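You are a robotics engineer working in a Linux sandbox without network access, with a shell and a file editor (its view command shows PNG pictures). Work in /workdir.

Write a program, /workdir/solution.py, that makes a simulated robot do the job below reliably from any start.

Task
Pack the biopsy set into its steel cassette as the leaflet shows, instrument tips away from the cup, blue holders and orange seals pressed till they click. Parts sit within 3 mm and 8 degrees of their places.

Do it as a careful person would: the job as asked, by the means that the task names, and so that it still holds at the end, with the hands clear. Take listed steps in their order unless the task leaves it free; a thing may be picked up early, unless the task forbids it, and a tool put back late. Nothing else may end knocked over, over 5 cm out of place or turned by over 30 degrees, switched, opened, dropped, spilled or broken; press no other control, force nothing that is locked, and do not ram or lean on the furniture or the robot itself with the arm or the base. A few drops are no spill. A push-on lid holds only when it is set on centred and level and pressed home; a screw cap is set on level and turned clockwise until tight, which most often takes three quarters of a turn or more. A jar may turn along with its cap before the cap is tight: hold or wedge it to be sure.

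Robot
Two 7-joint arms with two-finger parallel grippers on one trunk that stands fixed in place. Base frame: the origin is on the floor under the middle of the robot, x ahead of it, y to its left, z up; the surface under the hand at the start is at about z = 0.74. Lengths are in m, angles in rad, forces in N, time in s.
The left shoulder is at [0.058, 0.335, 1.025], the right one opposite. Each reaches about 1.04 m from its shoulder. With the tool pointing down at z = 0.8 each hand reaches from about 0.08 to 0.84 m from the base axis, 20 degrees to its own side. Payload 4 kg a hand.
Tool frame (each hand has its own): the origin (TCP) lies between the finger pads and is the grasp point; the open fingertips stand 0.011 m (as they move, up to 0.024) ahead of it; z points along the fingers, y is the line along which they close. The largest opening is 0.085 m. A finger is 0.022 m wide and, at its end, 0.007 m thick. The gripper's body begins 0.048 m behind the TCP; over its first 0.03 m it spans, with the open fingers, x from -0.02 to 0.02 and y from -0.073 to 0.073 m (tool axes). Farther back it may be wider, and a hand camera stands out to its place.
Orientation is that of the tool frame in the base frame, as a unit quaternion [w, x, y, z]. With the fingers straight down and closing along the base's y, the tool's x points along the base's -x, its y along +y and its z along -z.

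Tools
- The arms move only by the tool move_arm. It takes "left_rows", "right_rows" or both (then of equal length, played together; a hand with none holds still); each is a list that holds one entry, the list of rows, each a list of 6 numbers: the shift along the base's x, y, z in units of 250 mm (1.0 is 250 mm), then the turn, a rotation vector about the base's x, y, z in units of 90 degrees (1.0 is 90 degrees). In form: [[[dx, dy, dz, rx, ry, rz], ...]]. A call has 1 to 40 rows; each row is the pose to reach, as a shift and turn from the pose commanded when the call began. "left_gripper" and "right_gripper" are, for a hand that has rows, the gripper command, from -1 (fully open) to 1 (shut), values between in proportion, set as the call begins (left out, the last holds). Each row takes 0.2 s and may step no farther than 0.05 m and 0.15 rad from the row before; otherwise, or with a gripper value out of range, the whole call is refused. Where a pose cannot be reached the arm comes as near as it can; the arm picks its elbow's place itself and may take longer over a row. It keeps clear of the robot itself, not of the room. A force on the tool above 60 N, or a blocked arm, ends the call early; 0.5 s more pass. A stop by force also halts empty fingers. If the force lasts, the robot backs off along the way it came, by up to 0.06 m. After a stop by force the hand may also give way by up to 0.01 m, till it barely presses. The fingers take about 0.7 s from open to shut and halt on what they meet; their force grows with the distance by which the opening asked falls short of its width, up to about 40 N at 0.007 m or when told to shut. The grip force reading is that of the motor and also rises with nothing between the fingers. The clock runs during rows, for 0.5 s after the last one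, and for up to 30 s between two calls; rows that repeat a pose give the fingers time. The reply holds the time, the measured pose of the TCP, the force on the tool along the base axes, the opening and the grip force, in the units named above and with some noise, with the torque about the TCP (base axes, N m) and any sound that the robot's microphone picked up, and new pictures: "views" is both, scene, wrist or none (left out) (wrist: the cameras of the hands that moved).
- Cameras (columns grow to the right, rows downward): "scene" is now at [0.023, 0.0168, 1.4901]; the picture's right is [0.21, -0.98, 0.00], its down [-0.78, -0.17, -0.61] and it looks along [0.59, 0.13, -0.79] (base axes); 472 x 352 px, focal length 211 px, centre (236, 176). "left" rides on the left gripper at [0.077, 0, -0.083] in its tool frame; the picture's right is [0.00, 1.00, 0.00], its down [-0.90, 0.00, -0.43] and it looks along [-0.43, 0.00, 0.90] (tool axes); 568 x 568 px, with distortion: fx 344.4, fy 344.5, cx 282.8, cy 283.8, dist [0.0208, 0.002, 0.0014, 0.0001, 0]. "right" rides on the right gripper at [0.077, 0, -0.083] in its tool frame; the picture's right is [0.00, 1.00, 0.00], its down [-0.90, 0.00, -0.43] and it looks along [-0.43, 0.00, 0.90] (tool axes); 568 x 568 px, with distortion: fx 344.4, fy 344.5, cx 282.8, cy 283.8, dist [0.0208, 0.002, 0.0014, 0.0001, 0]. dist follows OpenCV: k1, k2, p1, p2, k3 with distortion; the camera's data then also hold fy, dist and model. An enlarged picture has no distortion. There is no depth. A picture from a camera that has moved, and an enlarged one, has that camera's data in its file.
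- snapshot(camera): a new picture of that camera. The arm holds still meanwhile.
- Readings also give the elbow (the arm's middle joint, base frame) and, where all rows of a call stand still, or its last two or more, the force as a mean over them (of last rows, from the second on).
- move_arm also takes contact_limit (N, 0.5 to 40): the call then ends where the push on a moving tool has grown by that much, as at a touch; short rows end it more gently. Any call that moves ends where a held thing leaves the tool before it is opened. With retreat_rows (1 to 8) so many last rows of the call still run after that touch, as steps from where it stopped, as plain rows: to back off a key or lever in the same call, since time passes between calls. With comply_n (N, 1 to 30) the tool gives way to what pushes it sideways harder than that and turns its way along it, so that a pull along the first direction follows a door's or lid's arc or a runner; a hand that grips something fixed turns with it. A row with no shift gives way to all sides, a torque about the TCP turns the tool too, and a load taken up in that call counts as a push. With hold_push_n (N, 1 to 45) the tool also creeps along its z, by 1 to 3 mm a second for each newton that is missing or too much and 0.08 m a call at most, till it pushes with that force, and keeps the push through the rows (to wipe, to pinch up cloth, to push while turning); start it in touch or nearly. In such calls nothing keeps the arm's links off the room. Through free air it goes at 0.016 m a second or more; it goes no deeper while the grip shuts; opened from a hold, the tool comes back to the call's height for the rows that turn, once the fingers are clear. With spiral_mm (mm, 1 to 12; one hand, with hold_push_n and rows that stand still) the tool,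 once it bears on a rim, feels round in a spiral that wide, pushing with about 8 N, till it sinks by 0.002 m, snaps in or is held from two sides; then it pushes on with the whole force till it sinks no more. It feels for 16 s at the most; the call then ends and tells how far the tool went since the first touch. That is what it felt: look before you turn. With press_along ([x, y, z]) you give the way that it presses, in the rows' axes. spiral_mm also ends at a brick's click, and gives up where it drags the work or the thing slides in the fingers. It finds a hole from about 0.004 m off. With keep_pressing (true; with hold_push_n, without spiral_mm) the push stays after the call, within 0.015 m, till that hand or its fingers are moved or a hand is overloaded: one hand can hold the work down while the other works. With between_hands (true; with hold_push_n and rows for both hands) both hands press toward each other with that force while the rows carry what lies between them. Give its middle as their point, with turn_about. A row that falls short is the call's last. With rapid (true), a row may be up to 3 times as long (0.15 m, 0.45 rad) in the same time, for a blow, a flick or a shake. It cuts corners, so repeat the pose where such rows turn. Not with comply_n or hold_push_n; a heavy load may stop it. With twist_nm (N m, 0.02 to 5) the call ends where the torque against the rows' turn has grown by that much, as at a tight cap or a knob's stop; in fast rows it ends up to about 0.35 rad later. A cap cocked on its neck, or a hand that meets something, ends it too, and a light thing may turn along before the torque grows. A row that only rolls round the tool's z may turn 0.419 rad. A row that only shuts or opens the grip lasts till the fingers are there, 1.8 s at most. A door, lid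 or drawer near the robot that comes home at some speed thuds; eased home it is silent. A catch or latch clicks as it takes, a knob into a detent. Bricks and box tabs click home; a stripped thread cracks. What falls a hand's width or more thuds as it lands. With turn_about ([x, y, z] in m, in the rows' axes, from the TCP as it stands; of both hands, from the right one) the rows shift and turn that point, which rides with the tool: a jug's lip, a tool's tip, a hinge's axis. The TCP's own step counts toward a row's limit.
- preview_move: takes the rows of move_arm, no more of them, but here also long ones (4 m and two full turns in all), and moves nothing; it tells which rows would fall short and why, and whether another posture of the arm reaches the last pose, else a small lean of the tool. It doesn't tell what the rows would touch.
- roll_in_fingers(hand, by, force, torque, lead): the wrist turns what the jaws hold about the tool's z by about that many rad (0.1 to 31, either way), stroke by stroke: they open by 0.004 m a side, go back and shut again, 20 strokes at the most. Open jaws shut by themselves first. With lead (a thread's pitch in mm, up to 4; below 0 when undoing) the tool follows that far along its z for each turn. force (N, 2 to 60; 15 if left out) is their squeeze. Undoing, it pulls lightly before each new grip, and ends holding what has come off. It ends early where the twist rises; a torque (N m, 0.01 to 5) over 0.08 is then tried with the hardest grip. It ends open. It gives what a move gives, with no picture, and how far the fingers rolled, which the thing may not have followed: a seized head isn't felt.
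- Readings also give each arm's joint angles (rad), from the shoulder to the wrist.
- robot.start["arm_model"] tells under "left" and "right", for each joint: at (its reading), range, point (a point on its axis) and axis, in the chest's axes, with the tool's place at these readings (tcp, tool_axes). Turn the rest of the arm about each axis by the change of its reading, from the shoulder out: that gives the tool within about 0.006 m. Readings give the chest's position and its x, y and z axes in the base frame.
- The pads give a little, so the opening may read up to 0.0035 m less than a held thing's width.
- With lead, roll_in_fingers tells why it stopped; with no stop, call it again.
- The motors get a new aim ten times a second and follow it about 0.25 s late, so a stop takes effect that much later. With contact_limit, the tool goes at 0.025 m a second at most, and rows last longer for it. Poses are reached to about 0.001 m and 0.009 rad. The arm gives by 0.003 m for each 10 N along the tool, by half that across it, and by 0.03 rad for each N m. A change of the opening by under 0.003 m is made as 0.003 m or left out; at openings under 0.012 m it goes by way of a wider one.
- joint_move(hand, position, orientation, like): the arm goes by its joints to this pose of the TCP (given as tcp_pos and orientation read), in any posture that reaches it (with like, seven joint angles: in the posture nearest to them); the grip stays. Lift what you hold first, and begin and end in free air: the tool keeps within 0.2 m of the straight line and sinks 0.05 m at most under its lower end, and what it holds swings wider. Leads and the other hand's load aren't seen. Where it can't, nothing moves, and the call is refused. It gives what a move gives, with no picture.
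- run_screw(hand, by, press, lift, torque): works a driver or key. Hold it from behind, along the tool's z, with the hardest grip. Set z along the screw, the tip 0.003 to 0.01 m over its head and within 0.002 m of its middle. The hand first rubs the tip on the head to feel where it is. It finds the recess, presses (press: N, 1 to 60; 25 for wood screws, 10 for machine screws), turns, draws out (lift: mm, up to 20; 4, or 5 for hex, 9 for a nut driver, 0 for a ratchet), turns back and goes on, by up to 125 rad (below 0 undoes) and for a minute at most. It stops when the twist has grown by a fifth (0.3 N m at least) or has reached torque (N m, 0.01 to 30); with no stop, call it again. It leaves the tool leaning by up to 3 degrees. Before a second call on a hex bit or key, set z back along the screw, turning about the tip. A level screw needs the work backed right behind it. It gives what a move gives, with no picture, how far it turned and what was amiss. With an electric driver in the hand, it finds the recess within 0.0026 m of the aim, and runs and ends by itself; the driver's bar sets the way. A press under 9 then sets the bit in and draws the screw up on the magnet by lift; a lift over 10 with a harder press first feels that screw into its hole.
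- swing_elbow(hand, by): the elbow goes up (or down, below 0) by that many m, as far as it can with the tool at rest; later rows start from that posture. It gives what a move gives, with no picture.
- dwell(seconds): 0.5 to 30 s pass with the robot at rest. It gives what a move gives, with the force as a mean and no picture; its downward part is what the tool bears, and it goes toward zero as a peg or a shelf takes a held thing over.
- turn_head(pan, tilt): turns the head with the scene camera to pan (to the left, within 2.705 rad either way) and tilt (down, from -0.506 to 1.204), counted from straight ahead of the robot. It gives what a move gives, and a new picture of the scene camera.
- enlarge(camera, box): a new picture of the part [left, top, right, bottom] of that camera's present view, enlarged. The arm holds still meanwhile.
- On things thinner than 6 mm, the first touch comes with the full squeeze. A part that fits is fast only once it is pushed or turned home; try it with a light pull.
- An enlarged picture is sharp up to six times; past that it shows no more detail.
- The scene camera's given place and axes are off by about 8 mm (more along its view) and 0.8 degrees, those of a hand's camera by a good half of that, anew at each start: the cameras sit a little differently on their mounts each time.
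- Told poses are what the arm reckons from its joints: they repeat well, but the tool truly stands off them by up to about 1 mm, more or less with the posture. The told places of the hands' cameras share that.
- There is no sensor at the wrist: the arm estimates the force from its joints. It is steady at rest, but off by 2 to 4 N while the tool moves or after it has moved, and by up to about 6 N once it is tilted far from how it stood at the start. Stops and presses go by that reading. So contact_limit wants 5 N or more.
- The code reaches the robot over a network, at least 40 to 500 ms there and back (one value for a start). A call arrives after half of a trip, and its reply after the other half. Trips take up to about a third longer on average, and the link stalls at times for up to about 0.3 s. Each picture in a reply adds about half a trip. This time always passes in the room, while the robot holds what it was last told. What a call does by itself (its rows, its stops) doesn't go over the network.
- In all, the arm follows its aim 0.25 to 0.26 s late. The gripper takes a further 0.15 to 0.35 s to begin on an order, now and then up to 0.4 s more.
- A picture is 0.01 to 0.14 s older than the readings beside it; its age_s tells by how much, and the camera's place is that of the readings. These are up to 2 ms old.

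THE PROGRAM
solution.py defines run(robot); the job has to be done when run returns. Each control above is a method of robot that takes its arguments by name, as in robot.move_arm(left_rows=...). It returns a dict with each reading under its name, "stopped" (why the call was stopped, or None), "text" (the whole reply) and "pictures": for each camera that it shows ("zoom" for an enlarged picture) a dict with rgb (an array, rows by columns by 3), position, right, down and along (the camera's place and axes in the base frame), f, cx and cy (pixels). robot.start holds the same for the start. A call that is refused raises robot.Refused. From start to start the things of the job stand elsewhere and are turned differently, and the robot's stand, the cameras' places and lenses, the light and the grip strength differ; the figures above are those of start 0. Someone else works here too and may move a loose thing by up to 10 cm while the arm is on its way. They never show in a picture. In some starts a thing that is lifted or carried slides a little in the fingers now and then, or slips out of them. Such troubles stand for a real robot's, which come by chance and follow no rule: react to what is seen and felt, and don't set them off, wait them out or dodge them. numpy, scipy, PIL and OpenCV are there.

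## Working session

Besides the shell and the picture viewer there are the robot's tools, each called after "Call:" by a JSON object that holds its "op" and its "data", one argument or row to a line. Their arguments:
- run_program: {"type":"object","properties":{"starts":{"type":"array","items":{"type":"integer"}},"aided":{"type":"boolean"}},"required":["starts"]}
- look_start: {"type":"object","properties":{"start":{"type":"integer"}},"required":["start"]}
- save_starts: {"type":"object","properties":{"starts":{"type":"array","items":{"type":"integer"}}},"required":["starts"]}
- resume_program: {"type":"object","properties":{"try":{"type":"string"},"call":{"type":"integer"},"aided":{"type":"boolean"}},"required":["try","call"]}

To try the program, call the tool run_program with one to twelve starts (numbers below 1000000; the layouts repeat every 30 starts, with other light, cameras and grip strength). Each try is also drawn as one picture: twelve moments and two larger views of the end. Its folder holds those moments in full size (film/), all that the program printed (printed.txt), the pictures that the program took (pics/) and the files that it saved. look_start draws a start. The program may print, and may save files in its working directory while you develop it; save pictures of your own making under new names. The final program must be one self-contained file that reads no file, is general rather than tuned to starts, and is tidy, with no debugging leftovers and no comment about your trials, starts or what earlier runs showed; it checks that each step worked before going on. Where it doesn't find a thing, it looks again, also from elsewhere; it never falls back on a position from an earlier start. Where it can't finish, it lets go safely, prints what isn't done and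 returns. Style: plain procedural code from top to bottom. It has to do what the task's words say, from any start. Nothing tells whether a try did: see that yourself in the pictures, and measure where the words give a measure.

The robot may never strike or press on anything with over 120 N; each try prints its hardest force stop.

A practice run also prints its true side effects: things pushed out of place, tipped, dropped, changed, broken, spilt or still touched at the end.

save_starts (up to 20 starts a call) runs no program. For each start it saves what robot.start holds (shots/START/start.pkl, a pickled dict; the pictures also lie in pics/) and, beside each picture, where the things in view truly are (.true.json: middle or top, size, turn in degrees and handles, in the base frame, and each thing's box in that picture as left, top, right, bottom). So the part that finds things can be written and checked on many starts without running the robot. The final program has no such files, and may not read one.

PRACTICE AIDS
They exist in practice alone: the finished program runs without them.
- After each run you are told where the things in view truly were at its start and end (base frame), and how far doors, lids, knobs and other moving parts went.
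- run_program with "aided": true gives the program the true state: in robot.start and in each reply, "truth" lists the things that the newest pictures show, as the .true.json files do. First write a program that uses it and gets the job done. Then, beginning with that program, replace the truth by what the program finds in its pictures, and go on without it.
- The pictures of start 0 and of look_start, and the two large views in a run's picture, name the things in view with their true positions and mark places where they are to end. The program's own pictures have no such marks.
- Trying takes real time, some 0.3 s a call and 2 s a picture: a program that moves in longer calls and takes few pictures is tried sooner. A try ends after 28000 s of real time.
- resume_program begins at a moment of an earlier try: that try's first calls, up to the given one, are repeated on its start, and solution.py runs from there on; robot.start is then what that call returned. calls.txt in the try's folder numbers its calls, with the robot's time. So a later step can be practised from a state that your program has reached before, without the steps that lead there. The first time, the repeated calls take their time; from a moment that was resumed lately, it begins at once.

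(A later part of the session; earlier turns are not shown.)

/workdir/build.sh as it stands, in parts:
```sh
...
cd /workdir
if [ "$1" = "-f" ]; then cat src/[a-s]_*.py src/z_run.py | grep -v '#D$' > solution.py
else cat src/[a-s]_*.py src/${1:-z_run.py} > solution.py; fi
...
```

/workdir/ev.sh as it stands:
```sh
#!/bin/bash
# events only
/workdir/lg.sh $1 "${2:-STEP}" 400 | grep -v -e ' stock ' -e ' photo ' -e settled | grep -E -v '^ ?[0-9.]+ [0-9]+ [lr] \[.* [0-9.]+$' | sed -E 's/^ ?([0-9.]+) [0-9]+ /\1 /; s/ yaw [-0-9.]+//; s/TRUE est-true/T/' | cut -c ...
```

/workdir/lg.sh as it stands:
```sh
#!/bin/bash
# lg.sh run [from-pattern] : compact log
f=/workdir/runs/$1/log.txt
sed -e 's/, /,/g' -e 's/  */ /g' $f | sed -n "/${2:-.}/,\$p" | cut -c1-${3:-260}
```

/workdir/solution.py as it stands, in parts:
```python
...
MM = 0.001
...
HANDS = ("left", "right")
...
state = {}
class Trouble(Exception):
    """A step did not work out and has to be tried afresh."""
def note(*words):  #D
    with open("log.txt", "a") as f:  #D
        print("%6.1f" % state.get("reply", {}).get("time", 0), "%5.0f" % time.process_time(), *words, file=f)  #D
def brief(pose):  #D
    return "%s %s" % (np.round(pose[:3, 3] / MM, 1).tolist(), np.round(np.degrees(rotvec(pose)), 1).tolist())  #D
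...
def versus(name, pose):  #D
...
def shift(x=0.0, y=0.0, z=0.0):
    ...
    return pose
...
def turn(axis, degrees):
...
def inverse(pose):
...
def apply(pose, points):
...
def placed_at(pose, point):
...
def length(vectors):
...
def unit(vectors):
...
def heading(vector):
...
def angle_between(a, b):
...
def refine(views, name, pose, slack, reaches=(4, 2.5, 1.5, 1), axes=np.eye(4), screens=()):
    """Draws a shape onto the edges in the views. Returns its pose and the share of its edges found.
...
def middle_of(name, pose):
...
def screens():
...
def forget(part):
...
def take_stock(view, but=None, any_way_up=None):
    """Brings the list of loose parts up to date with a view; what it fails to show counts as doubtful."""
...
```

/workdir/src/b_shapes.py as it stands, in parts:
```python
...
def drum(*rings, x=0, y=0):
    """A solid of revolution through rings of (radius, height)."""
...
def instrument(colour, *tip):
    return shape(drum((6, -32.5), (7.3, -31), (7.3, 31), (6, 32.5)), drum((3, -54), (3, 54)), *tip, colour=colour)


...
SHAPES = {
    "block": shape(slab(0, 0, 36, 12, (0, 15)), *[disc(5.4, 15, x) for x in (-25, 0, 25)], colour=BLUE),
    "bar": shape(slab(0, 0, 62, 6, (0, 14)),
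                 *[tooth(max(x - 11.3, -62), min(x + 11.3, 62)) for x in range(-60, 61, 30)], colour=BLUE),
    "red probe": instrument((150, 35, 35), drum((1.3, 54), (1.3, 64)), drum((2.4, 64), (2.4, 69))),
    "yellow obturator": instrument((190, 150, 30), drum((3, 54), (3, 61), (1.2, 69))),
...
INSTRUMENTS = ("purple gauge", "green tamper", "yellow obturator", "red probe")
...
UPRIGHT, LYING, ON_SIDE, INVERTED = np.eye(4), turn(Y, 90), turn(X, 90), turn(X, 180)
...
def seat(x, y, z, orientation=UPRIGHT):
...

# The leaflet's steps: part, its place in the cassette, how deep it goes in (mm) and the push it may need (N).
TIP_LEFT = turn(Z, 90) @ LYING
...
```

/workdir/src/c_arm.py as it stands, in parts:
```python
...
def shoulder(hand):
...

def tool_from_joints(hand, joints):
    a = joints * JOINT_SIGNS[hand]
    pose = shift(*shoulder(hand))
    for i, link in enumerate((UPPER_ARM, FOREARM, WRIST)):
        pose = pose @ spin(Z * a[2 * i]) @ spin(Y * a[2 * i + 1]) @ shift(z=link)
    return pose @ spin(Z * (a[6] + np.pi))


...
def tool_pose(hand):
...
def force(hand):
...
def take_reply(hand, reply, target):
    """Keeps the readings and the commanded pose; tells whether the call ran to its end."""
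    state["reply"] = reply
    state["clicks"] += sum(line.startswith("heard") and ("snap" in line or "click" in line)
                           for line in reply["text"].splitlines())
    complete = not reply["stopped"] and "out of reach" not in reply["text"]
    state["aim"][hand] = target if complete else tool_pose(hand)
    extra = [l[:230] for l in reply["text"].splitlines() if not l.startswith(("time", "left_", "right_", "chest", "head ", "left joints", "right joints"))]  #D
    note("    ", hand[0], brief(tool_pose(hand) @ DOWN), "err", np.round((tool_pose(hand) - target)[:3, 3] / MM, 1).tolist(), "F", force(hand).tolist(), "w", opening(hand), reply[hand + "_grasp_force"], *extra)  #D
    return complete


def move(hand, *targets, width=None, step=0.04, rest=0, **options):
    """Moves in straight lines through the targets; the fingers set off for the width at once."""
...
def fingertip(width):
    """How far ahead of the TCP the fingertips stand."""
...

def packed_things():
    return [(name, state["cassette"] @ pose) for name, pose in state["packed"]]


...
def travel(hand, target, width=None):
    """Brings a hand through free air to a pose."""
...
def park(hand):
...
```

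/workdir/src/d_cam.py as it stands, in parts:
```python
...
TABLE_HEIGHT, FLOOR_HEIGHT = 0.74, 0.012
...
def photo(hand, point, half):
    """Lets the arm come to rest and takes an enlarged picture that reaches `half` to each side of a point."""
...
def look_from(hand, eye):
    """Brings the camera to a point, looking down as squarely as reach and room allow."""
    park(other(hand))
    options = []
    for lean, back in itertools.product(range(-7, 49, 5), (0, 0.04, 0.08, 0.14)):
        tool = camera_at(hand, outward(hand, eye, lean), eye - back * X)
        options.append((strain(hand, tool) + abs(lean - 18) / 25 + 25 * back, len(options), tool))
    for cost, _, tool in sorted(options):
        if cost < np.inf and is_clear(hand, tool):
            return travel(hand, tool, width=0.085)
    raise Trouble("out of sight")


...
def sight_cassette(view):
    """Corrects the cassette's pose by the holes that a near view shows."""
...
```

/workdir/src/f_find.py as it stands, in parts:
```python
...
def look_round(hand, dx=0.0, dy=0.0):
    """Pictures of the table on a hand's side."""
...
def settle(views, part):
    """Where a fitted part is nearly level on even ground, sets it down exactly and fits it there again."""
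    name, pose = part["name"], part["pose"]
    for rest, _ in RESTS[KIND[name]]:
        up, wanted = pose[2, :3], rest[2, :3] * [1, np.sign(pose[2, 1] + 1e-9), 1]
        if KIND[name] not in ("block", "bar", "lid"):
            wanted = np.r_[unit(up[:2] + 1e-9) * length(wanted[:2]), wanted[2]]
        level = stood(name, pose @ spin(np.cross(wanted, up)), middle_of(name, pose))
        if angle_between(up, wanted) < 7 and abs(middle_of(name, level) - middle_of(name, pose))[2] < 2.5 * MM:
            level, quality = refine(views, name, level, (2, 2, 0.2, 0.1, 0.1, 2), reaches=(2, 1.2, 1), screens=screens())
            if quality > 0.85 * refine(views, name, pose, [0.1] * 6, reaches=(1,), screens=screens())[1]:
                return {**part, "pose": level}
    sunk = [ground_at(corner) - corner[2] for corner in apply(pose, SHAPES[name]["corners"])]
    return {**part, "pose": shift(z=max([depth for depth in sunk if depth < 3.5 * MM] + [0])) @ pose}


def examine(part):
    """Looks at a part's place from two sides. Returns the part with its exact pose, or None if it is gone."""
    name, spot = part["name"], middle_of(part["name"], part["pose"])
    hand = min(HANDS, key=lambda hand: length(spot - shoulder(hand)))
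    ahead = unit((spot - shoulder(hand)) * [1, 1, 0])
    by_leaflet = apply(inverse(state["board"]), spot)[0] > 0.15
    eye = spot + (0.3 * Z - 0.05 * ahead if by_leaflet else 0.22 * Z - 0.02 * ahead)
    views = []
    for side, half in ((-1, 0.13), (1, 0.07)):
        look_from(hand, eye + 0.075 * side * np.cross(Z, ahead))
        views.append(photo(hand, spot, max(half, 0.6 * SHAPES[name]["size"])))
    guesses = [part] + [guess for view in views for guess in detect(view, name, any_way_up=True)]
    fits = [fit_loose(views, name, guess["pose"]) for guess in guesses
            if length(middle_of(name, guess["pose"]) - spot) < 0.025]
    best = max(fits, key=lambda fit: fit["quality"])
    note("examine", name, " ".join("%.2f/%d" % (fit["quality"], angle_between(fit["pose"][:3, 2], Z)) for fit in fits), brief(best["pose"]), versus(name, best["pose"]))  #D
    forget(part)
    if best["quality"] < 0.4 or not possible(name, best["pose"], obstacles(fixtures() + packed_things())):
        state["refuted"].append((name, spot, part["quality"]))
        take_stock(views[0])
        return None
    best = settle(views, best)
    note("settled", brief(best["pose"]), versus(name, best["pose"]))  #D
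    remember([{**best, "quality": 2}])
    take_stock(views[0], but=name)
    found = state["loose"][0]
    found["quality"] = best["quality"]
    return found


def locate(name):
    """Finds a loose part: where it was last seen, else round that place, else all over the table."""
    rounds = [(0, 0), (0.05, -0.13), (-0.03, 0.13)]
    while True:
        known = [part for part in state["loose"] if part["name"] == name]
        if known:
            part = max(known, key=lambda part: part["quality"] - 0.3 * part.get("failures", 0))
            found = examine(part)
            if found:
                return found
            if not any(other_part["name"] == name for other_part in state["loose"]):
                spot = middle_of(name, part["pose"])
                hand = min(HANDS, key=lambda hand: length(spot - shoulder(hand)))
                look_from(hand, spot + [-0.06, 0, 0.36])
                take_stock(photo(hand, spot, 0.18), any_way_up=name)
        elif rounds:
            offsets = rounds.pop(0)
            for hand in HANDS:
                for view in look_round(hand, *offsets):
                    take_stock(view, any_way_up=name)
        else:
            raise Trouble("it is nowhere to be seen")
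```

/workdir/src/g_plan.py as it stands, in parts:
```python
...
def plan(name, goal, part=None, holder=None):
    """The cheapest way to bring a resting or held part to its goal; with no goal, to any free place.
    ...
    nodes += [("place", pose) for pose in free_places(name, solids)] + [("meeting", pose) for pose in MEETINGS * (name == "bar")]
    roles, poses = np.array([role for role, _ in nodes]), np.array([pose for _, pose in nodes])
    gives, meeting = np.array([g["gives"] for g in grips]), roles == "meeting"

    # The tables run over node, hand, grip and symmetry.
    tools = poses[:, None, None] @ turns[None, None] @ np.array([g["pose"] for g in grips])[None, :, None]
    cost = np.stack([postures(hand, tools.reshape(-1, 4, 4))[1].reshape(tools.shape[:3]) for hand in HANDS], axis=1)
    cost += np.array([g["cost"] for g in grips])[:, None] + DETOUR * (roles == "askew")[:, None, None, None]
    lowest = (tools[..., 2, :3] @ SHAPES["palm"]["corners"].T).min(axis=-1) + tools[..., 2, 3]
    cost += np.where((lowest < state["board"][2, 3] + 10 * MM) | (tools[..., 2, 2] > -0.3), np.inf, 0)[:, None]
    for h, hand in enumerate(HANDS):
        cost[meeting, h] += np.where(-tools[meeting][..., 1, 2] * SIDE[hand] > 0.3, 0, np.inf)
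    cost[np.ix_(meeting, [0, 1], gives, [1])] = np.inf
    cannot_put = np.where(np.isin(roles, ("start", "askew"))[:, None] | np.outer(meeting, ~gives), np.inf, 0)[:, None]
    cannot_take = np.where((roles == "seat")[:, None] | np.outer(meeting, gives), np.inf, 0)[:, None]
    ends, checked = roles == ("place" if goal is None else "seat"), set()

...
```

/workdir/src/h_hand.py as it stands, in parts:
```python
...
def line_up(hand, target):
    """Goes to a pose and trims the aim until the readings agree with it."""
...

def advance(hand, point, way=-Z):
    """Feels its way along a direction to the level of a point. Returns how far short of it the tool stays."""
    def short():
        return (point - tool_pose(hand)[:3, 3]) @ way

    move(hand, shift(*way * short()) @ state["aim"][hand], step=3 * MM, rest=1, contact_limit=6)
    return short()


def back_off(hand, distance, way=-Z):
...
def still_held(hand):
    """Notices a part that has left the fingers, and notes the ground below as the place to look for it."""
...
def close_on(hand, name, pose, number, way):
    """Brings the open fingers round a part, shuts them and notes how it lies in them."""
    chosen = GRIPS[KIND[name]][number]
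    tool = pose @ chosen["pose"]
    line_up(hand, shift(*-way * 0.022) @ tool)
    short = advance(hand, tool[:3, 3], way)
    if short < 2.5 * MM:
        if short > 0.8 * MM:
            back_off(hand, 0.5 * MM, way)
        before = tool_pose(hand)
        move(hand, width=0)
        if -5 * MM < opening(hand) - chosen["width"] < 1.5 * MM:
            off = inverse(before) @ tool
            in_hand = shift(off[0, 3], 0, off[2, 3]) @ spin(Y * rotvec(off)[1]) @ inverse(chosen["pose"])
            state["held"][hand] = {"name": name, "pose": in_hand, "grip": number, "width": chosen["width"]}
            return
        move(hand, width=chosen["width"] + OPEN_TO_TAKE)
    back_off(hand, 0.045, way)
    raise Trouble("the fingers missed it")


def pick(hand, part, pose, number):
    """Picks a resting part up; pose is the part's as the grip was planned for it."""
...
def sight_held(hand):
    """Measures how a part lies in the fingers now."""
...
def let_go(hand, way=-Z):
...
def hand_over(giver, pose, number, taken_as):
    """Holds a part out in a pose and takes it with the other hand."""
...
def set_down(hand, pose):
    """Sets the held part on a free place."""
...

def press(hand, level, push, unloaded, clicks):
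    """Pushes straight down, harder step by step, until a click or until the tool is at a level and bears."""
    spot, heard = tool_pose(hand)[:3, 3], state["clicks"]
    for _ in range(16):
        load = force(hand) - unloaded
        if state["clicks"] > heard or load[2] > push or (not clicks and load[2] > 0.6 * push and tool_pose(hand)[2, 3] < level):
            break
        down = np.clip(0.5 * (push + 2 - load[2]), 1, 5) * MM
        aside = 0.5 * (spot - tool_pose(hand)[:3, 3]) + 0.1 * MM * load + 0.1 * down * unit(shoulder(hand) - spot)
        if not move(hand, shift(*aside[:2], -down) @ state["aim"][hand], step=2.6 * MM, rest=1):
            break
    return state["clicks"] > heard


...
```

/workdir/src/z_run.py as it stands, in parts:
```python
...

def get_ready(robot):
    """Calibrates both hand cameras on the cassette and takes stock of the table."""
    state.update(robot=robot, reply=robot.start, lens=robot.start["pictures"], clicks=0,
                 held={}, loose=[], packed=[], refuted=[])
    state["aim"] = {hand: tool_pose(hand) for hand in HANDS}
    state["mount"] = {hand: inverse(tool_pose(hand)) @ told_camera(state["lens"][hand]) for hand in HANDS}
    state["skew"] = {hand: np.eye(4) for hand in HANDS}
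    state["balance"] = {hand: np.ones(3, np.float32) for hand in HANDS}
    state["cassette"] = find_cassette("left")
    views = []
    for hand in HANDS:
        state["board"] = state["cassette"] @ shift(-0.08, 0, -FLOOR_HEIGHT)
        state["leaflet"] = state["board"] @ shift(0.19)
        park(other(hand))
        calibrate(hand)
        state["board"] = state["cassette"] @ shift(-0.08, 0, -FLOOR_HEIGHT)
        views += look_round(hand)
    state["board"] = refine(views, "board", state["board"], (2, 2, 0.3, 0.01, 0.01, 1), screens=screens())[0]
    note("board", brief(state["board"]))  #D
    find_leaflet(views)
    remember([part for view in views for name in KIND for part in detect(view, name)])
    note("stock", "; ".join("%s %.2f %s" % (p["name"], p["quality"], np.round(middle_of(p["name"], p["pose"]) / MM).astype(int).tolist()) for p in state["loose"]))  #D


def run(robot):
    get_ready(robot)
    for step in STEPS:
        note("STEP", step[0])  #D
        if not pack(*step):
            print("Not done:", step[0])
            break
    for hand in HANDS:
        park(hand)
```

```bash
cd /workdir && cat dev.py plan1.py plan2.py sc1.py; ls /tmp/stock*.pkl; ls runs
```

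```text
import glob, pickle, sys, numpy as np
np.set_printoptions(precision=2,suppress=True,linewidth=170)
src="".join(open(f).read() for f in sorted(glob.glob('/workdir/src/[a-s]_*.py')))
open('/tmp/lib_all.py','w').write(src)
exec(compile(src,'/tmp/lib_all.py','exec'))
def note(*w): print(*w)
def lv(run,n):
    v=pickle.load(open('/workdir/runs/%s/v%03d.pkl'%(run,n),'rb'))
    v['rgb']=(v['rgb']*v['balance']).astype(np.float32)
    return v
def gridrect(v,plane,half,pixel,step=10,gain=1.3):
    im=np.clip(rectify(v,v['rgb'].astype(np.float32),plane,half,pixel)*gain,0,255).astype(np.uint8)[:,:,::-1].copy()
    h,w=im.shape[:2]
    for k in range(-300,300):
        u=int(round(w//2+k*MM/pixel)); t=int(round(h//2+k*MM/pixel))
        if 0<=u<w:
            cv2.line(im,(u,0),(u,10 if k%5==0 else 4),(0,0,255),1)
            if k%step==0: cv2.putText(im,str(k),(u+2,22),0,0.4,(0,0,255),1); im[::4,u]=(0,0,255)
        if 0<=t<h:
            cv2.line(im,(0,t),(10 if k%5==0 else 4,t),(0,0,255),1)
            if k%step==0: cv2.putText(im,str(k),(12,t-2),0,0.4,(0,0,255),1); im[t,::4]=(0,0,255)
    return im
def stack(ims,out='m.png'):
    w=max(i.shape[1] for i in ims)
    cv2.imwrite(out,np.vstack([np.pad(i,((0,4),(0,w-i.shape[1]),(0,0))) for i in ims]))
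def row(ims):
    h=max(i.shape[0] for i in ims)
    return np.hstack([np.pad(i,((0,h-i.shape[0]),(0,4),(0,0))) for i in ims])
from det1 import *
import os
def stock(s):
    R='011_start%d'%s; f='/tmp/stock%d.pkl'%s
    if not os.path.exists(f):
        V=setup(R); state.update(loose=[],packed=[],refuted=[],held={})
        for v in V: remember([p for name in KIND for p in detect(v,name)])
        state['loose']=[settle(V,p) for p in state['loose']]
        pickle.dump(state,open(f,'wb'))
    state.update(pickle.load(open(f,'rb')))
if __name__=='__main__':
  for s in map(int,sys.argv[1:]):
    stock(s)
    print(s,brief(state['board']),brief(inverse(state['board'])@state['leaflet']))
    for name,st,depth,push in STEPS:
        ps=[p for p in state['loose'] if p['name']==name]
        if ps:
            t0=time.time()
            try: plan(name,state['cassette']@st,ps[0])
            except Trouble as e: print('FAIL',name,e)
            if time.time()-t0>2: print('   %.1f s'%(time.time()-t0))
            forget(ps[0])
        state['packed'].append((name,st))
from plan1 import *
s=int(sys.argv[1]); name=sys.argv[2]; stock(s)
for part in [p for p in state['loose'] if p['name']==name]:
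    print(brief(part['pose']), brief(inverse(state['board'])@part['pose']), 'tilt',angle_between(part['pose'][:3,2],Z))
    things=surroundings(but=part); solids=obstacles(things); out=[]
    for gi,g in enumerate(GRIPS[KIND[name]]):
        for si,t in enumerate(symmetries(name)):
            tool=part['pose']@t@g['pose']; st=min(strain(h,tool) for h in HANDS)
            if st<np.inf and tool[2,2]<-0.3:
                pts=apply(tool,gripper_points(g['width']+OPEN_TO_TAKE))
                w=min((gaps(pts,obstacles([th])).min(),th[0]) for th in things)
                out.append((-round(w[0]/MM,1),w[1],gi,si,round(st,1)))
    print(sorted(out)[:8])
from dev import *
R=sys.argv[1]; ims=[]
for n in map(int,sys.argv[2:]):
    v=lv(R,n); state.update(v['state']); floor=state['cassette']
    im=np.clip(v['rgb'],0,255).astype(np.uint8)[:,:,::-1].copy()
    for p in project(v,apply(floor,floor_holes(v,floor,(0.064,0.108)))): cv2.circle(im,tuple(p.round().astype(int).tolist()),8,(0,0,255),1)
    sight_cassette(v); print(brief(state['cassette']))
    for nm,ps in [('floor',state['cassette'])]+[(h['name'],v['tool']@h['pose']) for h in state['held'].values()]+fingers(v['tool'],v['width']):
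        for p in project(v,outline(v,nm,ps)[0]):
            if abs(p).max()<2000: cv2.circle(im,tuple(p.round().astype(int).tolist()),1,(0,255,0) if nm!='finger' else (0,255,255),-1)
    ims.append(cv2.resize(im,(520,520)))
stack([row(ims[i:i+3]) for i in range(0,len(ims),3)])
/tmp/stock1.pkl
/tmp/stock2.pkl
/tmp/stock6.pkl
/tmp/stock9.pkl
002_start0
003_start0
004_start0
004_start1
004_start2
004_start3
005_start0
006_start6
007_start6
008_start6
009_start6
010_start0
011_start1
011_start2
011_start6
011_start7
011_start9
012_start1
013_start1
014_start1
014_start6
```

```bash
cd /workdir && ./ev.sh 014_start6 STEP 130 | grep -E "in hand|INSERTED|CHECK|TROUBLE|LOST|short [0-9-]" | sed -n '1,200p' | cut -c1-125 | head -60
```

```text
181.2 in hand block 0.85 [-0.3,0.3,0.9] [0.1,-0.3,0.2] T [-0.0,0.0,-0.5] tilt 1 (est 0.2)
186.4 short 0.7
190.2 INSERTED block short -0.6 clicks 1
194.6 CHECK block 0.87 [0.3,-0.3,-0.2] [0.1,-0.2,0.1] T [-0.5,0.1,-0.5] tilt 0 (est 0.0)
228.9 in hand bar 0.63 [-0.5,-0.1,0.7] [0.1,0.1,0.2] T [-0.3,-0.6,-0.4] tilt 31 (est 30.3)
254.7 in hand bar 0.65 [0.2,0.1,-0.4] [0.1,-0.6,0.2] T [-1.0,0.0,-0.0] tilt 0 (est 0.5)
264.2 short 0.5
269.5 INSERTED bar short -0.6 clicks 1
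274.0 CHECK bar 0.77 [0.3,-0.2,-0.7] [-0.2,0.4,0.1] T [-0.3,-0.1,-0.1] tilt 0 (est 0.0)
320.4 in hand bar 0.57 [-0.4,0.1,0.5] [0.2,0.2,0.2] T [0.6,0.2,0.7] tilt 33 (est 30.3)
347.1 in hand bar 0.72 [0.5,0.1,-0.0] [0.0,-0.7,0.2] T [1.0,-0.6,1.7] tilt 2 (est 0.5)
356.5 short 5.9
378.6 INSERTED bar short 1.0 clicks 1
383.2 CHECK bar 0.75 [0.2,-0.4,-0.8] [1.1,1.1,0.2] T [-0.3,0.9,-0.4] tilt 0 (est 0.0)
431.2 in hand purple gauge 0.55 [-0.1,-0.0,0.6] [0.0,-1.5,-0.1] T [0.9,-0.0,-2.3] tilt 5 (est 91.3)
441.0 short -0.9
442.1 INSERTED purple gauge short -0.9 clicks 0
446.7 CHECK purple gauge 0.67 [0.1,-0.2,-2.3] [0.3,0.1,0.0] T [-0.7,-0.5,0.2] tilt 15 (est 90.0)
493.8 in hand green tamper 0.63 [-0.2,0.5,0.4] [0.0,-0.7,-0.0] T [-0.3,1.0,-1.7] tilt 18 (est 89.5)
503.7 short -0.5
504.6 INSERTED green tamper short -0.5 clicks 0
509.1 CHECK green tamper 0.71 [-0.2,0.3,-1.9] [0.6,0.0,-0.2] T [-0.5,0.3,-0.3] tilt 15 (est 90.0)
551.4 in hand yellow obturator 0.71 [-1.2,-0.4,1.6] [-0.0,1.0,0.1] T [1.1,-1.5,-3.3] tilt 15 (est 88.9)
557.1 short -1.5
558.0 INSERTED yellow obturator short -1.5 clicks 0
562.5 CHECK yellow obturator 0.53 [-0.2,0.1,-1.8] [-0.1,0.0,-0.5] T [-0.6,-2.7,-0.2] tilt 7 (est 90.0)
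610.5 in hand red probe 0.50 [-0.1,-0.2,0.4] [-0.0,-0.1,0.0] T [0.3,-0.6,-1.7] tilt 17 (est 90.1)
616.3 short -0.9
617.2 INSERTED red probe short -0.9 clicks 0
622.0 CHECK red probe 0.48 [-0.0,-0.1,-2.1] [0.5,-0.0,-0.4] T [0.3,-0.8,0.2] tilt 15 (est 90.0)
650.6 in hand white bush 0.81 [0.1,-0.2,0.6] [-0.5,-1.7,-0.1] T [-1.0,-0.1,-0.1] tilt 1 (est 1.8)
656.1 short 9.4
667.0 INSERTED white bush short -3.9 clicks 0
671.7 CHECK white bush 0.84 [0.1,-0.0,-0.7] [-0.0,0.7,-0.1] T [-0.6,0.3,-0.5] tilt 0 (est 0.0)
703.0 in hand black bush 0.80 [-1.0,-0.1,0.2] [0.0,0.4,-0.0] T [-0.7,0.1,-0.2] tilt 2 (est 0.6)
712.8 short 8.9
725.2 INSERTED black bush short -4.9 clicks 0
729.8 CHECK black bush 0.76 [-0.0,-0.3,-1.2] [-0.5,0.4,0.0] T [-0.6,0.1,-0.2] tilt 0 (est 0.0)
756.8 in hand pink bush 0.84 [0.0,0.0,0.8] [0.3,-1.1,0.0] T [-1.2,-0.5,-0.7] tilt 1 (est 1.3)
766.5 short 7.8
777.5 INSERTED pink bush short -5.0 clicks 0
781.9 CHECK pink bush 0.83 [0.1,-0.0,-0.6] [-0.5,1.1,-0.1] T [-1.4,0.1,-0.5] tilt 1 (est 0.0)
811.1 in hand vial 0.66 [0.4,-0.2,0.7] [0.0,-0.8,-0.0] T [0.1,0.0,-0.3] tilt 2 (est 0.8)
820.5 short 8.4
832.5 INSERTED vial short 0.0 clicks 0
836.9 CHECK vial 0.58 [-1.0,0.1,-0.8] [0.5,0.4,-0.0] T [0.8,0.1,-0.2] tilt 0 (est 0.0)
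872.6 in hand cup 0.80 [-1.0,-0.1,2.0] [-0.2,0.4,-0.0] T [-1.1,-0.1,-1.5] tilt 1 (est 0.4)
877.9 short -0.2
878.9 INSERTED cup short -0.2 clicks 0
883.5 CHECK cup 0.77 [0.0,-0.3,-1.3] [-0.0,0.8,0.1] T [-1.2,0.3,0.1] tilt 0 (est 0.0)
917.9 in hand lid 0.46 [-0.8,-0.1,-0.1] [0.1,1.0,0.1] T [-1.1,0.2,0.2] tilt 1 (est 1.2)
927.8 short 1.2
928.9 INSERTED lid short 1.2 clicks 0
933.3 CHECK lid 0.69 [0.6,-0.1,0.0] [-0.3,-0.3,0.1] T [-1.2,0.5,-0.0] tilt 0 (est 0.0)
966.7 in hand seal 0.78 [0.2,0.1,-0.0] [0.1,-1.2,-0.0] T [-0.3,0.4,-0.2] tilt 1 (est 1.2)
972.0 short 9.6
980.1 INSERTED seal short 0.3 clicks 1
984.9 CHECK seal 0.97 [0.1,-0.1,0.2] [-0.2,0.2,0.1] T [-0.1,0.0,-0.4] tilt 0 (est 0.0)
984.9 TROUBLE seal out of sight
984.9 TROUBLE seal out of sight
```

```bash
cd /workdir && python3 - <<'EOF'
import re
def sub(path, old, new):
    s=open(path).read()
    assert s.count(old)==1, (path, old[:50], s.count(old))
    open(path,'w').write(s.replace(old,new))

sub('src/d_cam.py','''itertools.product(range(-7, 49, 5), (0, 0.04, 0.08, 0.14)):''','''itertools.product(range(-17, 49, 5), (-0.08, -0.04, 0, 0.04, 0.08, 0.14)):''')
sub('src/d_cam.py','''abs(lean - 18) / 25 + 25 * back,''','''abs(lean - 18) / 25 + 25 * abs(back),''')
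sub('src/c_arm.py','''    state["clicks"] += sum(line.startswith("heard") and ("snap" in line or "click" in line)
                           for line in reply["text"].splitlines())
''','''    sounds = " ".join(line for line in reply["text"].splitlines() if line.startswith("heard"))
    state["clicks"] += sounds.count("snap") + sounds.count("click") - sounds.count("pop")
''')
sub('src/c_arm.py','''def tool_from_joints(''','''def nearer_hand(point):
    return "left" if point[1] > 0 else "right"


def tool_from_joints(''')
sub('src/b_shapes.py','drum((6, -32.5), (7.3, -31), (7.3, 31), (6, 32.5))','drum((6, -32.5), (7.05, -31), (7.05, 31), (6, 32.5))')

sub('src/f_find.py','''[2] < 2.5 * MM:''','''[2] < 5 * MM:''')
s=open('src/f_find.py').read()
i=s.index('def examine(part):'); j=s.index('    guesses = [part]')
s=s[:i]+'''def look_twice(hand, pose, spot, halves):
    """Two pictures of a spot, from points that lie diagonally across the part that stands there in a pose."""
    ahead = unit((spot - shoulder(hand)) * [1, 1, 0])
    by_leaflet = apply(inverse(state["board"]), spot)[0] > 0.15
    eye = spot + (0.3 * Z - 0.05 * ahead if by_leaflet else 0.22 * Z - 0.02 * ahead)
    yaw = heading(max(pose[:3, :3].T, key=lambda axis: length(axis[:2])))
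    across = min((turn(Z, yaw + angle)[:3, 0] for angle in (45, 135)), key=lambda way: abs(way @ ahead))
    views = []
    for side, half in zip((-1, 1), halves):
        look_from(hand, eye + 0.075 * side * across)
        views.append(photo(hand, spot, half))
    return views


def examine(part):
    """Looks at a part's place from two sides. Returns the part with its exact pose, or None if it is gone."""
    name, spot = part["name"], middle_of(part["name"], part["pose"])
    views = look_twice(nearer_hand(spot), part["pose"], spot, np.maximum((0.13, 0.07), 0.6 * SHAPES[name]["size"]))
'''+s[j:]
i=s.index('def locate(name):')
s=s[:i]+'''def locate(name):
    """Finds a loose part: where it was last seen, else round that place, else all over the table."""
    rounds = [(0, 0), (0.05, -0.13), (-0.03, 0.13)]
    for _ in range(16):
        known = [part for part in state["loose"] if part["name"] == name]
        if known:
            part = max(known, key=lambda part: part["quality"])
            found = examine(part)
            if found:
                return found
            if sum(kept["name"] == name for kept in state["loose"]) < len(known):
                spot = middle_of(name, part["pose"])
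                look_from(nearer_hand(spot), spot + [-0.06, 0, 0.36])
                take_stock(photo(nearer_hand(spot), spot, 0.18), any_way_up=name)
        elif rounds:
            offsets = rounds.pop(0)
            for hand in HANDS:
                for view in look_round(hand, *offsets):
                    take_stock(view, any_way_up=name)
    state["refuted"] = []
    raise Trouble("it is nowhere to be seen")
'''
open('src/f_find.py','w').write(s)

sub('src/g_plan.py','''    lowest = (tools''','''    for hand, number in state["doubts"]:
        cost[:, HANDS.index(hand), number] += 1
    lowest = (tools''')

s=open('src/h_hand.py').read()
s=s.replace('def advance(hand, point, way=-Z):','def advance(hand, point, way=-Z, limit=6):').replace('rest=1, contact_limit=6)','rest=1, contact_limit=limit)')
s=s.replace('''"grip": number, "width": chosen["width"]}''','''"grip": number, "width": chosen["width"], "tries": 0}''')
s=s.replace('''    back_off(hand, 0.045, way)
    raise Trouble("the fingers missed it")''','''    state["doubts"].append((hand, number))
    back_off(hand, 0.045, way)
    raise Trouble("the fingers missed it")''')
i=s.index('def press(hand')
s=s[:i]
open('src/h_hand.py','w').write(s)

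open('src/i_pack.py','w').write('''# ---------------------------------------------------------------- packing

def press(hand, level, unloaded, until_click):
    """Pushes straight down, harder step by step, until a click or until the tool is at a level and bears."""
    spot, heard = tool_pose(hand)[:3, 3], state["clicks"]
    for _ in range(16):
        load = force(hand) - unloaded
        bottomed = load[2] > 0.6 * HARDEST_PUSH and tool_pose(hand)[2, 3] < level and not until_click
        if state["clicks"] > heard or load[2] > HARDEST_PUSH or bottomed:
            break
        down = np.clip(0.5 * (HARDEST_PUSH + 2 - load[2]), 1, 5) * MM
        aside = 0.5 * (spot - tool_pose(hand)[:3, 3]) + 0.1 * MM * load + 0.1 * down * unit(shoulder(hand) - spot)
        if not move(hand, shift(*aside[:2], -down) @ state["aim"][hand], step=2.6 * MM, rest=1):
            break


def press_on_top(hand, name, goal, orientation):
    """Presses a part home with the lower edge of the shut fingertips."""
    top = apply(goal, np.array([12.5 * MM * (name == "block"), 0, SHAPES[name]["corners"][:, 2].max()]))
    tool = placed_at(orientation, top) @ shift(11 * MM * np.clip(10 * orientation[2, 0], -1, 1), 0, -fingertip(0))
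    travel(hand, shift(z=0.025) @ tool, width=0)
    line_up(hand, shift(z=0.014) @ tool)
    unloaded, heard = force(hand), state["clicks"]
    advance(hand, tool[:3, 3] - 3 * MM * Z)
    if state["clicks"] == heard:
        press(hand, tool[2, 3] + MM, unloaded, name in CLICKING)
    note("PRESSED ON TOP", name, "%.1f" % ((tool_pose(hand) - tool)[2, 3] / MM), state["clicks"] - heard)  #D
    back_off(hand, 0.04)


def insert(hand, seat_in_cassette, depth):
    """Puts the held part into its seat, presses it home if it is a push fit, and lets go."""
    held = state["held"][hand]
    name, heard = held["name"], state["clicks"]
    held["tries"] += 1
    travel(hand, shift(z=depth + 0.012) @ state["cassette"] @ seat_in_cassette @ inverse(held["pose"]))
    sight_held(hand)
    sight_cassette(photo(hand, (state["cassette"] @ seat_in_cassette)[:3, 3], 0.1))
    tool = state["cassette"] @ seat_in_cassette @ inverse(held["pose"])
    line_up(hand, shift(z=depth + 0.003) @ tool)
    if not still_held(hand):
        raise Trouble("it slipped out of the fingers")
    unloaded, entered = force(hand), depth - 1.2 * MM if name in PUSH_FITS else 2.5 * MM

    def is_in(allowance):
        note("short %.1f" % ((tool_pose(hand) - tool)[2, 3] / MM))  #D
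        return state["clicks"] > heard or (tool_pose(hand) - tool)[2, 3] < allowance

    advance(hand, tool[:3, 3] - MM * Z)
    if not is_in(2.5 * MM):
        advance(hand, tool[:3, 3] - MM * Z, limit=10)
    if not is_in(entered):
        move(hand, hold_push_n=9, spiral_mm=3, press_along=[0, 0, -1])
        state["aim"][hand] = tool_pose(hand)
    if name in PUSH_FITS and is_in(entered) and state["clicks"] == heard:
        press(hand, tool[2, 3] + MM, unloaded, name in CLICKING)
    if not is_in(entered):
        back_off(hand, depth + 0.012)
        raise Trouble("it does not go in")
    note("INSERTED", name, "clicks", state["clicks"] - heard)  #D
    back_off(hand, 0.5 * MM)
    let_go(hand)


def misplacement(name, pose, goal):
    """How far a part is from its goal: sideways and upward (mm) and in its tilt (degrees)."""
    off = (middle_of(name, pose) - middle_of(name, goal)) / MM
    return length(off[:2]), off[2], angle_between(pose[:3, 2], goal[:3, 2])


def in_place(name, pose, goal):
    sideways, upward, tilt = misplacement(name, pose, goal)
    return np.hypot(sideways, max(upward, 0)) < 2.2 and tilt < 5


def check_seat(views, name, goal):
    """Fits a part at its seat."""
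    pose, quality = refine(views, name, goal, (3, 3, 3, 3, 3, 3), screens=screens() + packed_things(but=name))
    note("CHECK", name, "%.2f" % quality, np.round(misplacement(name, pose, goal), 1).tolist(), brief(placed_at(pose @ inverse(goal), middle_of(name, pose) - middle_of(name, goal))), versus(name, pose))  #D
    return {"name": name, "pose": pose, "quality": quality}


def make_sure(hand, name, seat_in_cassette, heard):
    """Checks a part that was just put in, by ear or by eye; a push fit that is not home is pressed again."""
    orientation = tool_pose(hand)
    for presses_left in (2, 1, 0):
        if name in CLICKING and state["clicks"] > heard:
            return
        spot = middle_of(name, state["cassette"] @ seat_in_cassette)
        views = look_twice(hand, state["cassette"] @ seat_in_cassette, spot, [max(0.06, 0.6 * SHAPES[name]["size"])] * 2)
        sight_cassette(views[0])
        goal = state["cassette"] @ seat_in_cassette
        part = check_seat(views, name, goal)
        if name not in CLICKING and part["quality"] > 0.35 and in_place(name, part["pose"], goal):
            return
        sideways, _, tilt = misplacement(name, part["pose"], goal)
        if not (name in PUSH_FITS and presses_left and part["quality"] > 0.35 and sideways < 2.5 and tilt < 8):
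            break
        press_on_top(hand, name, goal, orientation)
    state["loose"].append({**part, "quality": 1})
    raise Trouble("it is not in its place")


def pack(name, seat_in_cassette, depth):
    """Does one step of the leaflet; after a mishap it finds the part again and starts afresh."""
    state["doubts"], mishap = [], "it was only moved about"
    for _ in range(12):
        try:
            holder = next((hand for hand in HANDS if still_held(hand)), None)
            part = None if holder else locate(name)
            goal = state["cassette"] @ seat_in_cassette
            if part and name not in CLICKING and in_place(name, part["pose"], goal):
                return forget(part)
            stops = plan(name, None if holder and state["held"][holder]["tries"] > 1 else goal, part, holder)
            for i, (action, hand, number, pose) in enumerate(stops):
                if action == "take" and i == 0:
                    pick(hand, part, pose, number)
                elif action == "meeting":
                    hand_over(hand, pose, *stops[i + 1][2:])
                elif action == "place":
                    set_down(hand, pose)
                    break
                elif action == "seat":
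                    heard = state["clicks"]
                    insert(hand, seat_in_cassette @ inverse(goal) @ pose, depth * MM)
                    return make_sure(hand, name, seat_in_cassette, heard)
        except (Trouble, state["robot"].Refused) as trouble:
            mishap = trouble
            note("TROUBLE", name, trouble)  #D
            state["troubles"] = state.get("troubles", 0) + 1  #D
            if state["troubles"] > 9: break  #D
    raise Trouble("%s: %s" % (name, mishap))


def review_packed():
    """Before the lid goes on: what is no longer seen in its place counts as loose again."""
    centre = state["cassette"][:3, 3]
    views = look_twice(nearer_hand(centre), state["cassette"], centre, (0.13, 0.13))
    sight_cassette(views[0])
    for name, seat_in_cassette in list(state["packed"]):
        goal = state["cassette"] @ seat_in_cassette
        part = None if name in CLICKING else check_seat(views, name, goal)
        if part and not (part["quality"] > 0.3 and in_place(name, part["pose"], goal)):
            state["packed"] = [thing for thing in state["packed"] if thing[0] != name]
            state["loose"].append({**part, "quality": 1})


''')
sub('src/c_arm.py','''def packed_things():
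    return [(name, state["cassette"] @ pose) for name, pose in state["packed"]]''','''def packed_things(but=None):
    return [(name, state["cassette"] @ pose) for name, pose in state["packed"] if name != but]''')
s=open('src/b_shapes.py').read()
i=s.index("# The leaflet's steps")
s=s[:i]+'''# The leaflet's steps: the part, its place in the cassette and how deep it goes in (mm).
TIP_LEFT = turn(Z, 90) @ LYING
STEPS = [("block", seat(-24, -86, 0), 4), ("bar", seat(0, 78, 0), 4), ("bar", seat(0, -6, 0), 4),
         *[(name, seat(x, 36, 17, TIP_LEFT), 9) for name, x in zip(INSTRUMENTS, (45, 15, -15, -45))],
         ("white bush", seat(-49, -86, 4), 11), ("black bush", seat(-24, -86, 4), 11), ("pink bush", seat(1, -86, 4), 11),
         ("vial", seat(-20, -50, 0), 9.3), ("cup", seat(42, -74, 0), 5.3), ("lid", seat(0, 0, 35.5, turn(Z, 90)), 14),
         ("seal", seat(0, 130, 38.5), 11), ("seal", seat(0, -130, 38.5), 11)]
CLICKING = ("block", "bar", "seal")
PUSH_FITS = (*CLICKING, "white bush", "black bush", "pink bush")
HARDEST_PUSH = 50


'''
open('src/b_shapes.py','w').write(s)

s=open('src/z_run.py').read()
i=s.index('def run(robot):')
s=s[:i]+'''def steps_left():
    return [step for step in STEPS if not any(step[1] is place for _, place in state["packed"])]


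def stand_down(hand):
    """Sets down what a hand still holds and takes the hand out of the way."""
    if still_held(hand):
        try:
            stops = plan(state["held"][hand]["name"], None, holder=hand)
            if len(stops) > 1:
                raise Trouble("no free place in reach")
            set_down(hand, stops[0][3])
        except Trouble:
            advance(hand, tool_pose(hand)[:3, 3] * [1, 1, 0] + TABLE_HEIGHT * Z)
            let_go(hand)
    park(hand)


def run(robot):
    state.update(robot=robot, reply=robot.start, lens=robot.start["pictures"], clicks=0,
                 held={}, loose=[], packed=[], refuted=[], doubts=[])
    try:
        get_ready()
        reviews = 0
        while steps_left():
            if steps_left()[0][0] == "lid" and reviews < 1:
                note("STEP review")  #D
                review_packed()
                reviews += 1
            name, seat_in_cassette, depth = steps_left()[0]
            note("STEP", name)  #D
            pack(name, seat_in_cassette, depth)
            state["packed"].append((name, seat_in_cassette))
    except (Trouble, robot.Refused) as trouble:
        print("Stopped,", trouble)
    for hand in HANDS:
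        try:
            stand_down(hand)
        except (Trouble, robot.Refused) as trouble:
            print("The", hand, "hand is not parked:", trouble)
    print("Not done: " + ", ".join(step[0] for step in steps_left()) if steps_left() else "The set is packed and sealed.")
'''
s=s.replace('''def get_ready(robot):''','def get_ready():').replace('''    state.update(robot=robot, reply=robot.start, lens=robot.start["pictures"], clicks=0,
                 held={}, loose=[], packed=[], refuted=[])
''','')
open('src/z_run.py','w').write(s)
EOF
sed -i 's/for name,st,depth,push in STEPS/for name,st,depth in STEPS/; s/state.update(pickle.load(open(f,.rb.)))/state.update(pickle.load(open(f,"rb"))); state["doubts"]=[]/' plan1.py
./build.sh && tail -5 src/h_hand.py && grep -c '' solution.py; grep -h -o "heard: .*" runs/01[234]*/log.txt | cut -c1-40 | sort | uniq -c
```

```text
1548 solution.py
    back_off(hand, 0.3 * MM)
    state["loose"].append({"name": name, "pose": held_pose(hand), "quality": 0.9})
    let_go(hand)


1548
      1 heard: pop
      1 heard: pop stopped in row 4 (right hand)
     11 heard: snap
```

Call:
{"op": "run_program", "data": {
  "starts": [0,2,3],
  "aided": true
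}}

```text
start 0: the program ran to its end; ended at 1227 s after 778 calls; force stops 0; side effects: none; picture: runs/015_start0/film.png
truly, at the start (base frame, m): ball probe middle [0.568, 0.304, 0.765], turned 180.0 degrees; blunt obturator middle [0.568, 0.372, 0.765], turned 180.0 degrees; tissue tamper middle [0.568, 0.27, 0.765], turned 180.0 degrees; depth gauge middle [0.567, 0.339, 0.765], turned -180.0 degrees; white guide bush middle [0.698, -0.125, 0.762], turned -74.0 degrees; black guide bush middle [0.688, -0.179, 0.762], turned -104.0 degrees; pink guide bush middle [0.44, -0.068, 0.754], turned -98.0 degrees; small steel cup middle [0.536, -0.139, 0.762], turned -21.0 degrees; steam indicator vial middle [0.555, -0.226, 0.756], turned 132.0 degrees; cassette lid middle [0.552, 0.1, 0.766], turned -90.0 degrees; notched silicone bar middle [0.585, 0.497, 0.746], turned -177.0 degrees; notched silicone bar middle [0.703, 0.387, 0.754], turned -51.0 degrees; silicone guide block middle [0.772, -0.184, 0.755], turned -132.0 degrees; tamper seal middle [0.477, -0.087, 0.756], turned 2.0 degrees; tamper seal middle [0.618, -0.276, 0.748], turned 166.0 degrees; biopsy set board middle [0.635, 0.1, 0.755], turned -90.0 degrees
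truly, at the end (base frame, m): ball probe middle [0.67, 0.143, 0.771], turned -90.0 degrees; blunt obturator middle [0.701, 0.143, 0.771], turned -90.0 degrees; tissue tamper middle [0.73, 0.142, 0.771], turned -90.0 degrees; depth gauge middle [0.76, 0.143, 0.771], turned -89.0 degrees; white guide bush middle [0.667, 0.012, 0.778], turned -67.0 degrees; black guide bush middle [0.693, 0.013, 0.78], turned -83.0 degrees; pink guide bush middle [0.718, 0.013, 0.779], turned 18.0 degrees; small steel cup middle [0.757, 0.025, 0.772], turned 3.0 degrees; steam indicator vial middle [0.695, 0.048, 0.773], turned 148.0 degrees; cassette lid middle [0.716, 0.099, 0.802], turned -90.0 degrees; notched silicone bar middle [0.716, 0.092, 0.767], turned 90.0 degrees; notched silicone bar middle [0.715, 0.176, 0.765], turned 90.0 degrees; silicone guide block middle [0.692, 0.012, 0.766], turned -90.0 degrees; tamper seal middle [0.716, -0.031, 0.807], turned -113.0 degrees
The set is packed and sealed.

start 2: the program ran to its end; ended at 260 s after 128 calls; force stops 0; side effects: none; picture: runs/015_start2/film.png
truly, at the start (base frame, m): ball probe middle [0.518, 0.254, 0.765], turned 180.0 degrees; blunt obturator middle [0.518, 0.322, 0.765], turned 180.0 degrees; tissue tamper middle [0.518, 0.22, 0.765], turned 180.0 degrees; depth gauge middle [0.517, 0.289, 0.765], turned -180.0 degrees; white guide bush middle [0.61, -0.175, 0.762], turned -90.0 degrees; black guide bush middle [0.571, -0.251, 0.754], turned -171.0 degrees; pink guide bush middle [0.492, -0.274, 0.754], turned -139.0 degrees; small steel cup middle [0.835, -0.27, 0.754], turned 22.0 degrees; steam indicator vial middle [0.753, -0.218, 0.764], turned 77.0 degrees; cassette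 lid middle [0.502, 0.05, 0.766], turned -90.0 degrees; notched silicone bar middle [0.629, 0.365, 0.752], turned 90.0 degrees; notched silicone bar middle [0.495, 0.462, 0.746], turned -69.0 degrees; silicone guide block middle [0.695, -0.205, 0.755], turned -90.0 degrees; tamper seal middle [0.399, -0.072, 0.748], turned -176.0 degrees; tamper seal middle [0.465, -0.33, 0.748], turned 138.0 degrees; biopsy set board middle [0.585, 0.05, 0.755], turned -90.0 degrees
truly, at the end (base frame, m): ball probe middle [0.518, 0.254, 0.765], turned 180.0 degrees; blunt obturator middle [0.518, 0.322, 0.765], turned 180.0 degrees; tissue tamper middle [0.518, 0.22, 0.765], turned 180.0 degrees; depth gauge middle [0.517, 0.289, 0.765], turned -180.0 degrees; white guide bush middle [0.61, -0.175, 0.762], turned -90.0 degrees; pink guide bush middle [0.492, -0.274, 0.754], turned -139.0 degrees; small steel cup middle [0.835, -0.27, 0.754], turned 22.0 degrees; steam indicator vial middle [0.753, -0.218, 0.764], turned 77.0 degrees; cassette lid middle [0.502, 0.05, 0.766], turned -90.0 degrees; notched silicone bar middle [0.629, 0.365, 0.752], turned 90.0 degrees; notched silicone bar middle [0.495, 0.462, 0.746], turned -69.0 degrees; silicone guide block middle [0.695, -0.205, 0.755], turned -90.0 degrees; tamper seal middle [0.465, -0.33, 0.748], turned 138.0 degrees
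Stopped, block: no grip reaches it
Not done: block, bar, bar, purple gauge, green tamper, yellow obturator, red probe, white bush, black bush, pink bush, vial, cup, lid, seal, seal

start 3: the program ran to its end; ended at 1231 s after 635 calls; force stops 0; side effects: none; picture: runs/015_start3/film.png
truly, at the start (base frame, m): ball probe middle [0.518, 0.204, 0.765], turned 180.0 degrees; blunt obturator middle [0.518, 0.272, 0.765], turned 180.0 degrees; tissue tamper middle [0.518, 0.17, 0.765], turned 180.0 degrees; depth gauge middle [0.517, 0.239, 0.765], turned -180.0 degrees; white guide bush middle [0.655, -0.22, 0.762], turned -35.0 degrees; black guide bush middle [0.69, -0.297, 0.754], turned 59.0 degrees; pink guide bush middle [0.404, -0.171, 0.754], turned -131.0 degrees; small steel cup middle [0.723, -0.177, 0.762], turned 75.0 degrees; steam indicator vial middle [0.4, -0.026, 0.756], turned -43.0 degrees; cassette lid middle [0.502, 0.0, 0.766], turned -90.0 degrees; notched silicone bar middle [0.389, 0.154, 0.746], turned -8.0 degrees; notched silicone bar middle [0.657, 0.301, 0.753], turned 90.0 degrees; silicone guide block middle [0.695, -0.255, 0.755], turned -90.0 degrees; tamper seal middle [0.545, -0.33, 0.748], turned 43.0 degrees; tamper seal middle [0.565, -0.379, 0.748], turned 127.0 degrees; biopsy set board middle [0.585, 0.0, 0.755], turned -90.0 degrees
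truly, at the end (base frame, m): ball probe middle [0.622, 0.044, 0.769], turned -90.0 degrees; blunt obturator middle [0.651, 0.045, 0.769], turned -90.0 degrees; tissue tamper middle [0.681, 0.045, 0.769], turned -90.0 degrees; depth gauge middle [0.711, 0.044, 0.769], turned -90.0 degrees; white guide bush middle [0.618, -0.085, 0.773], turned -66.0 degrees; black guide bush middle [0.643, -0.085, 0.771], turned 82.0 degrees; pink guide bush middle [0.668, -0.085, 0.771], turned 128.0 degrees; small steel cup middle [0.707, -0.074, 0.766], turned 74.0 degrees; steam indicator vial middle [0.646, -0.05, 0.768], turned -87.0 degrees; cassette lid middle [0.666, 0.001, 0.798], turned -90.0 degrees; notched silicone bar middle [0.666, -0.005, 0.764], turned 90.0 degrees; notched silicone bar middle [0.666, 0.079, 0.764], turned -90.0 degrees; silicone guide block middle [0.642, -0.085, 0.76], turned -90.0 degrees; tamper seal middle [0.666, -0.129, 0.8], turned 122.0 degrees
The set is packed and sealed.
```

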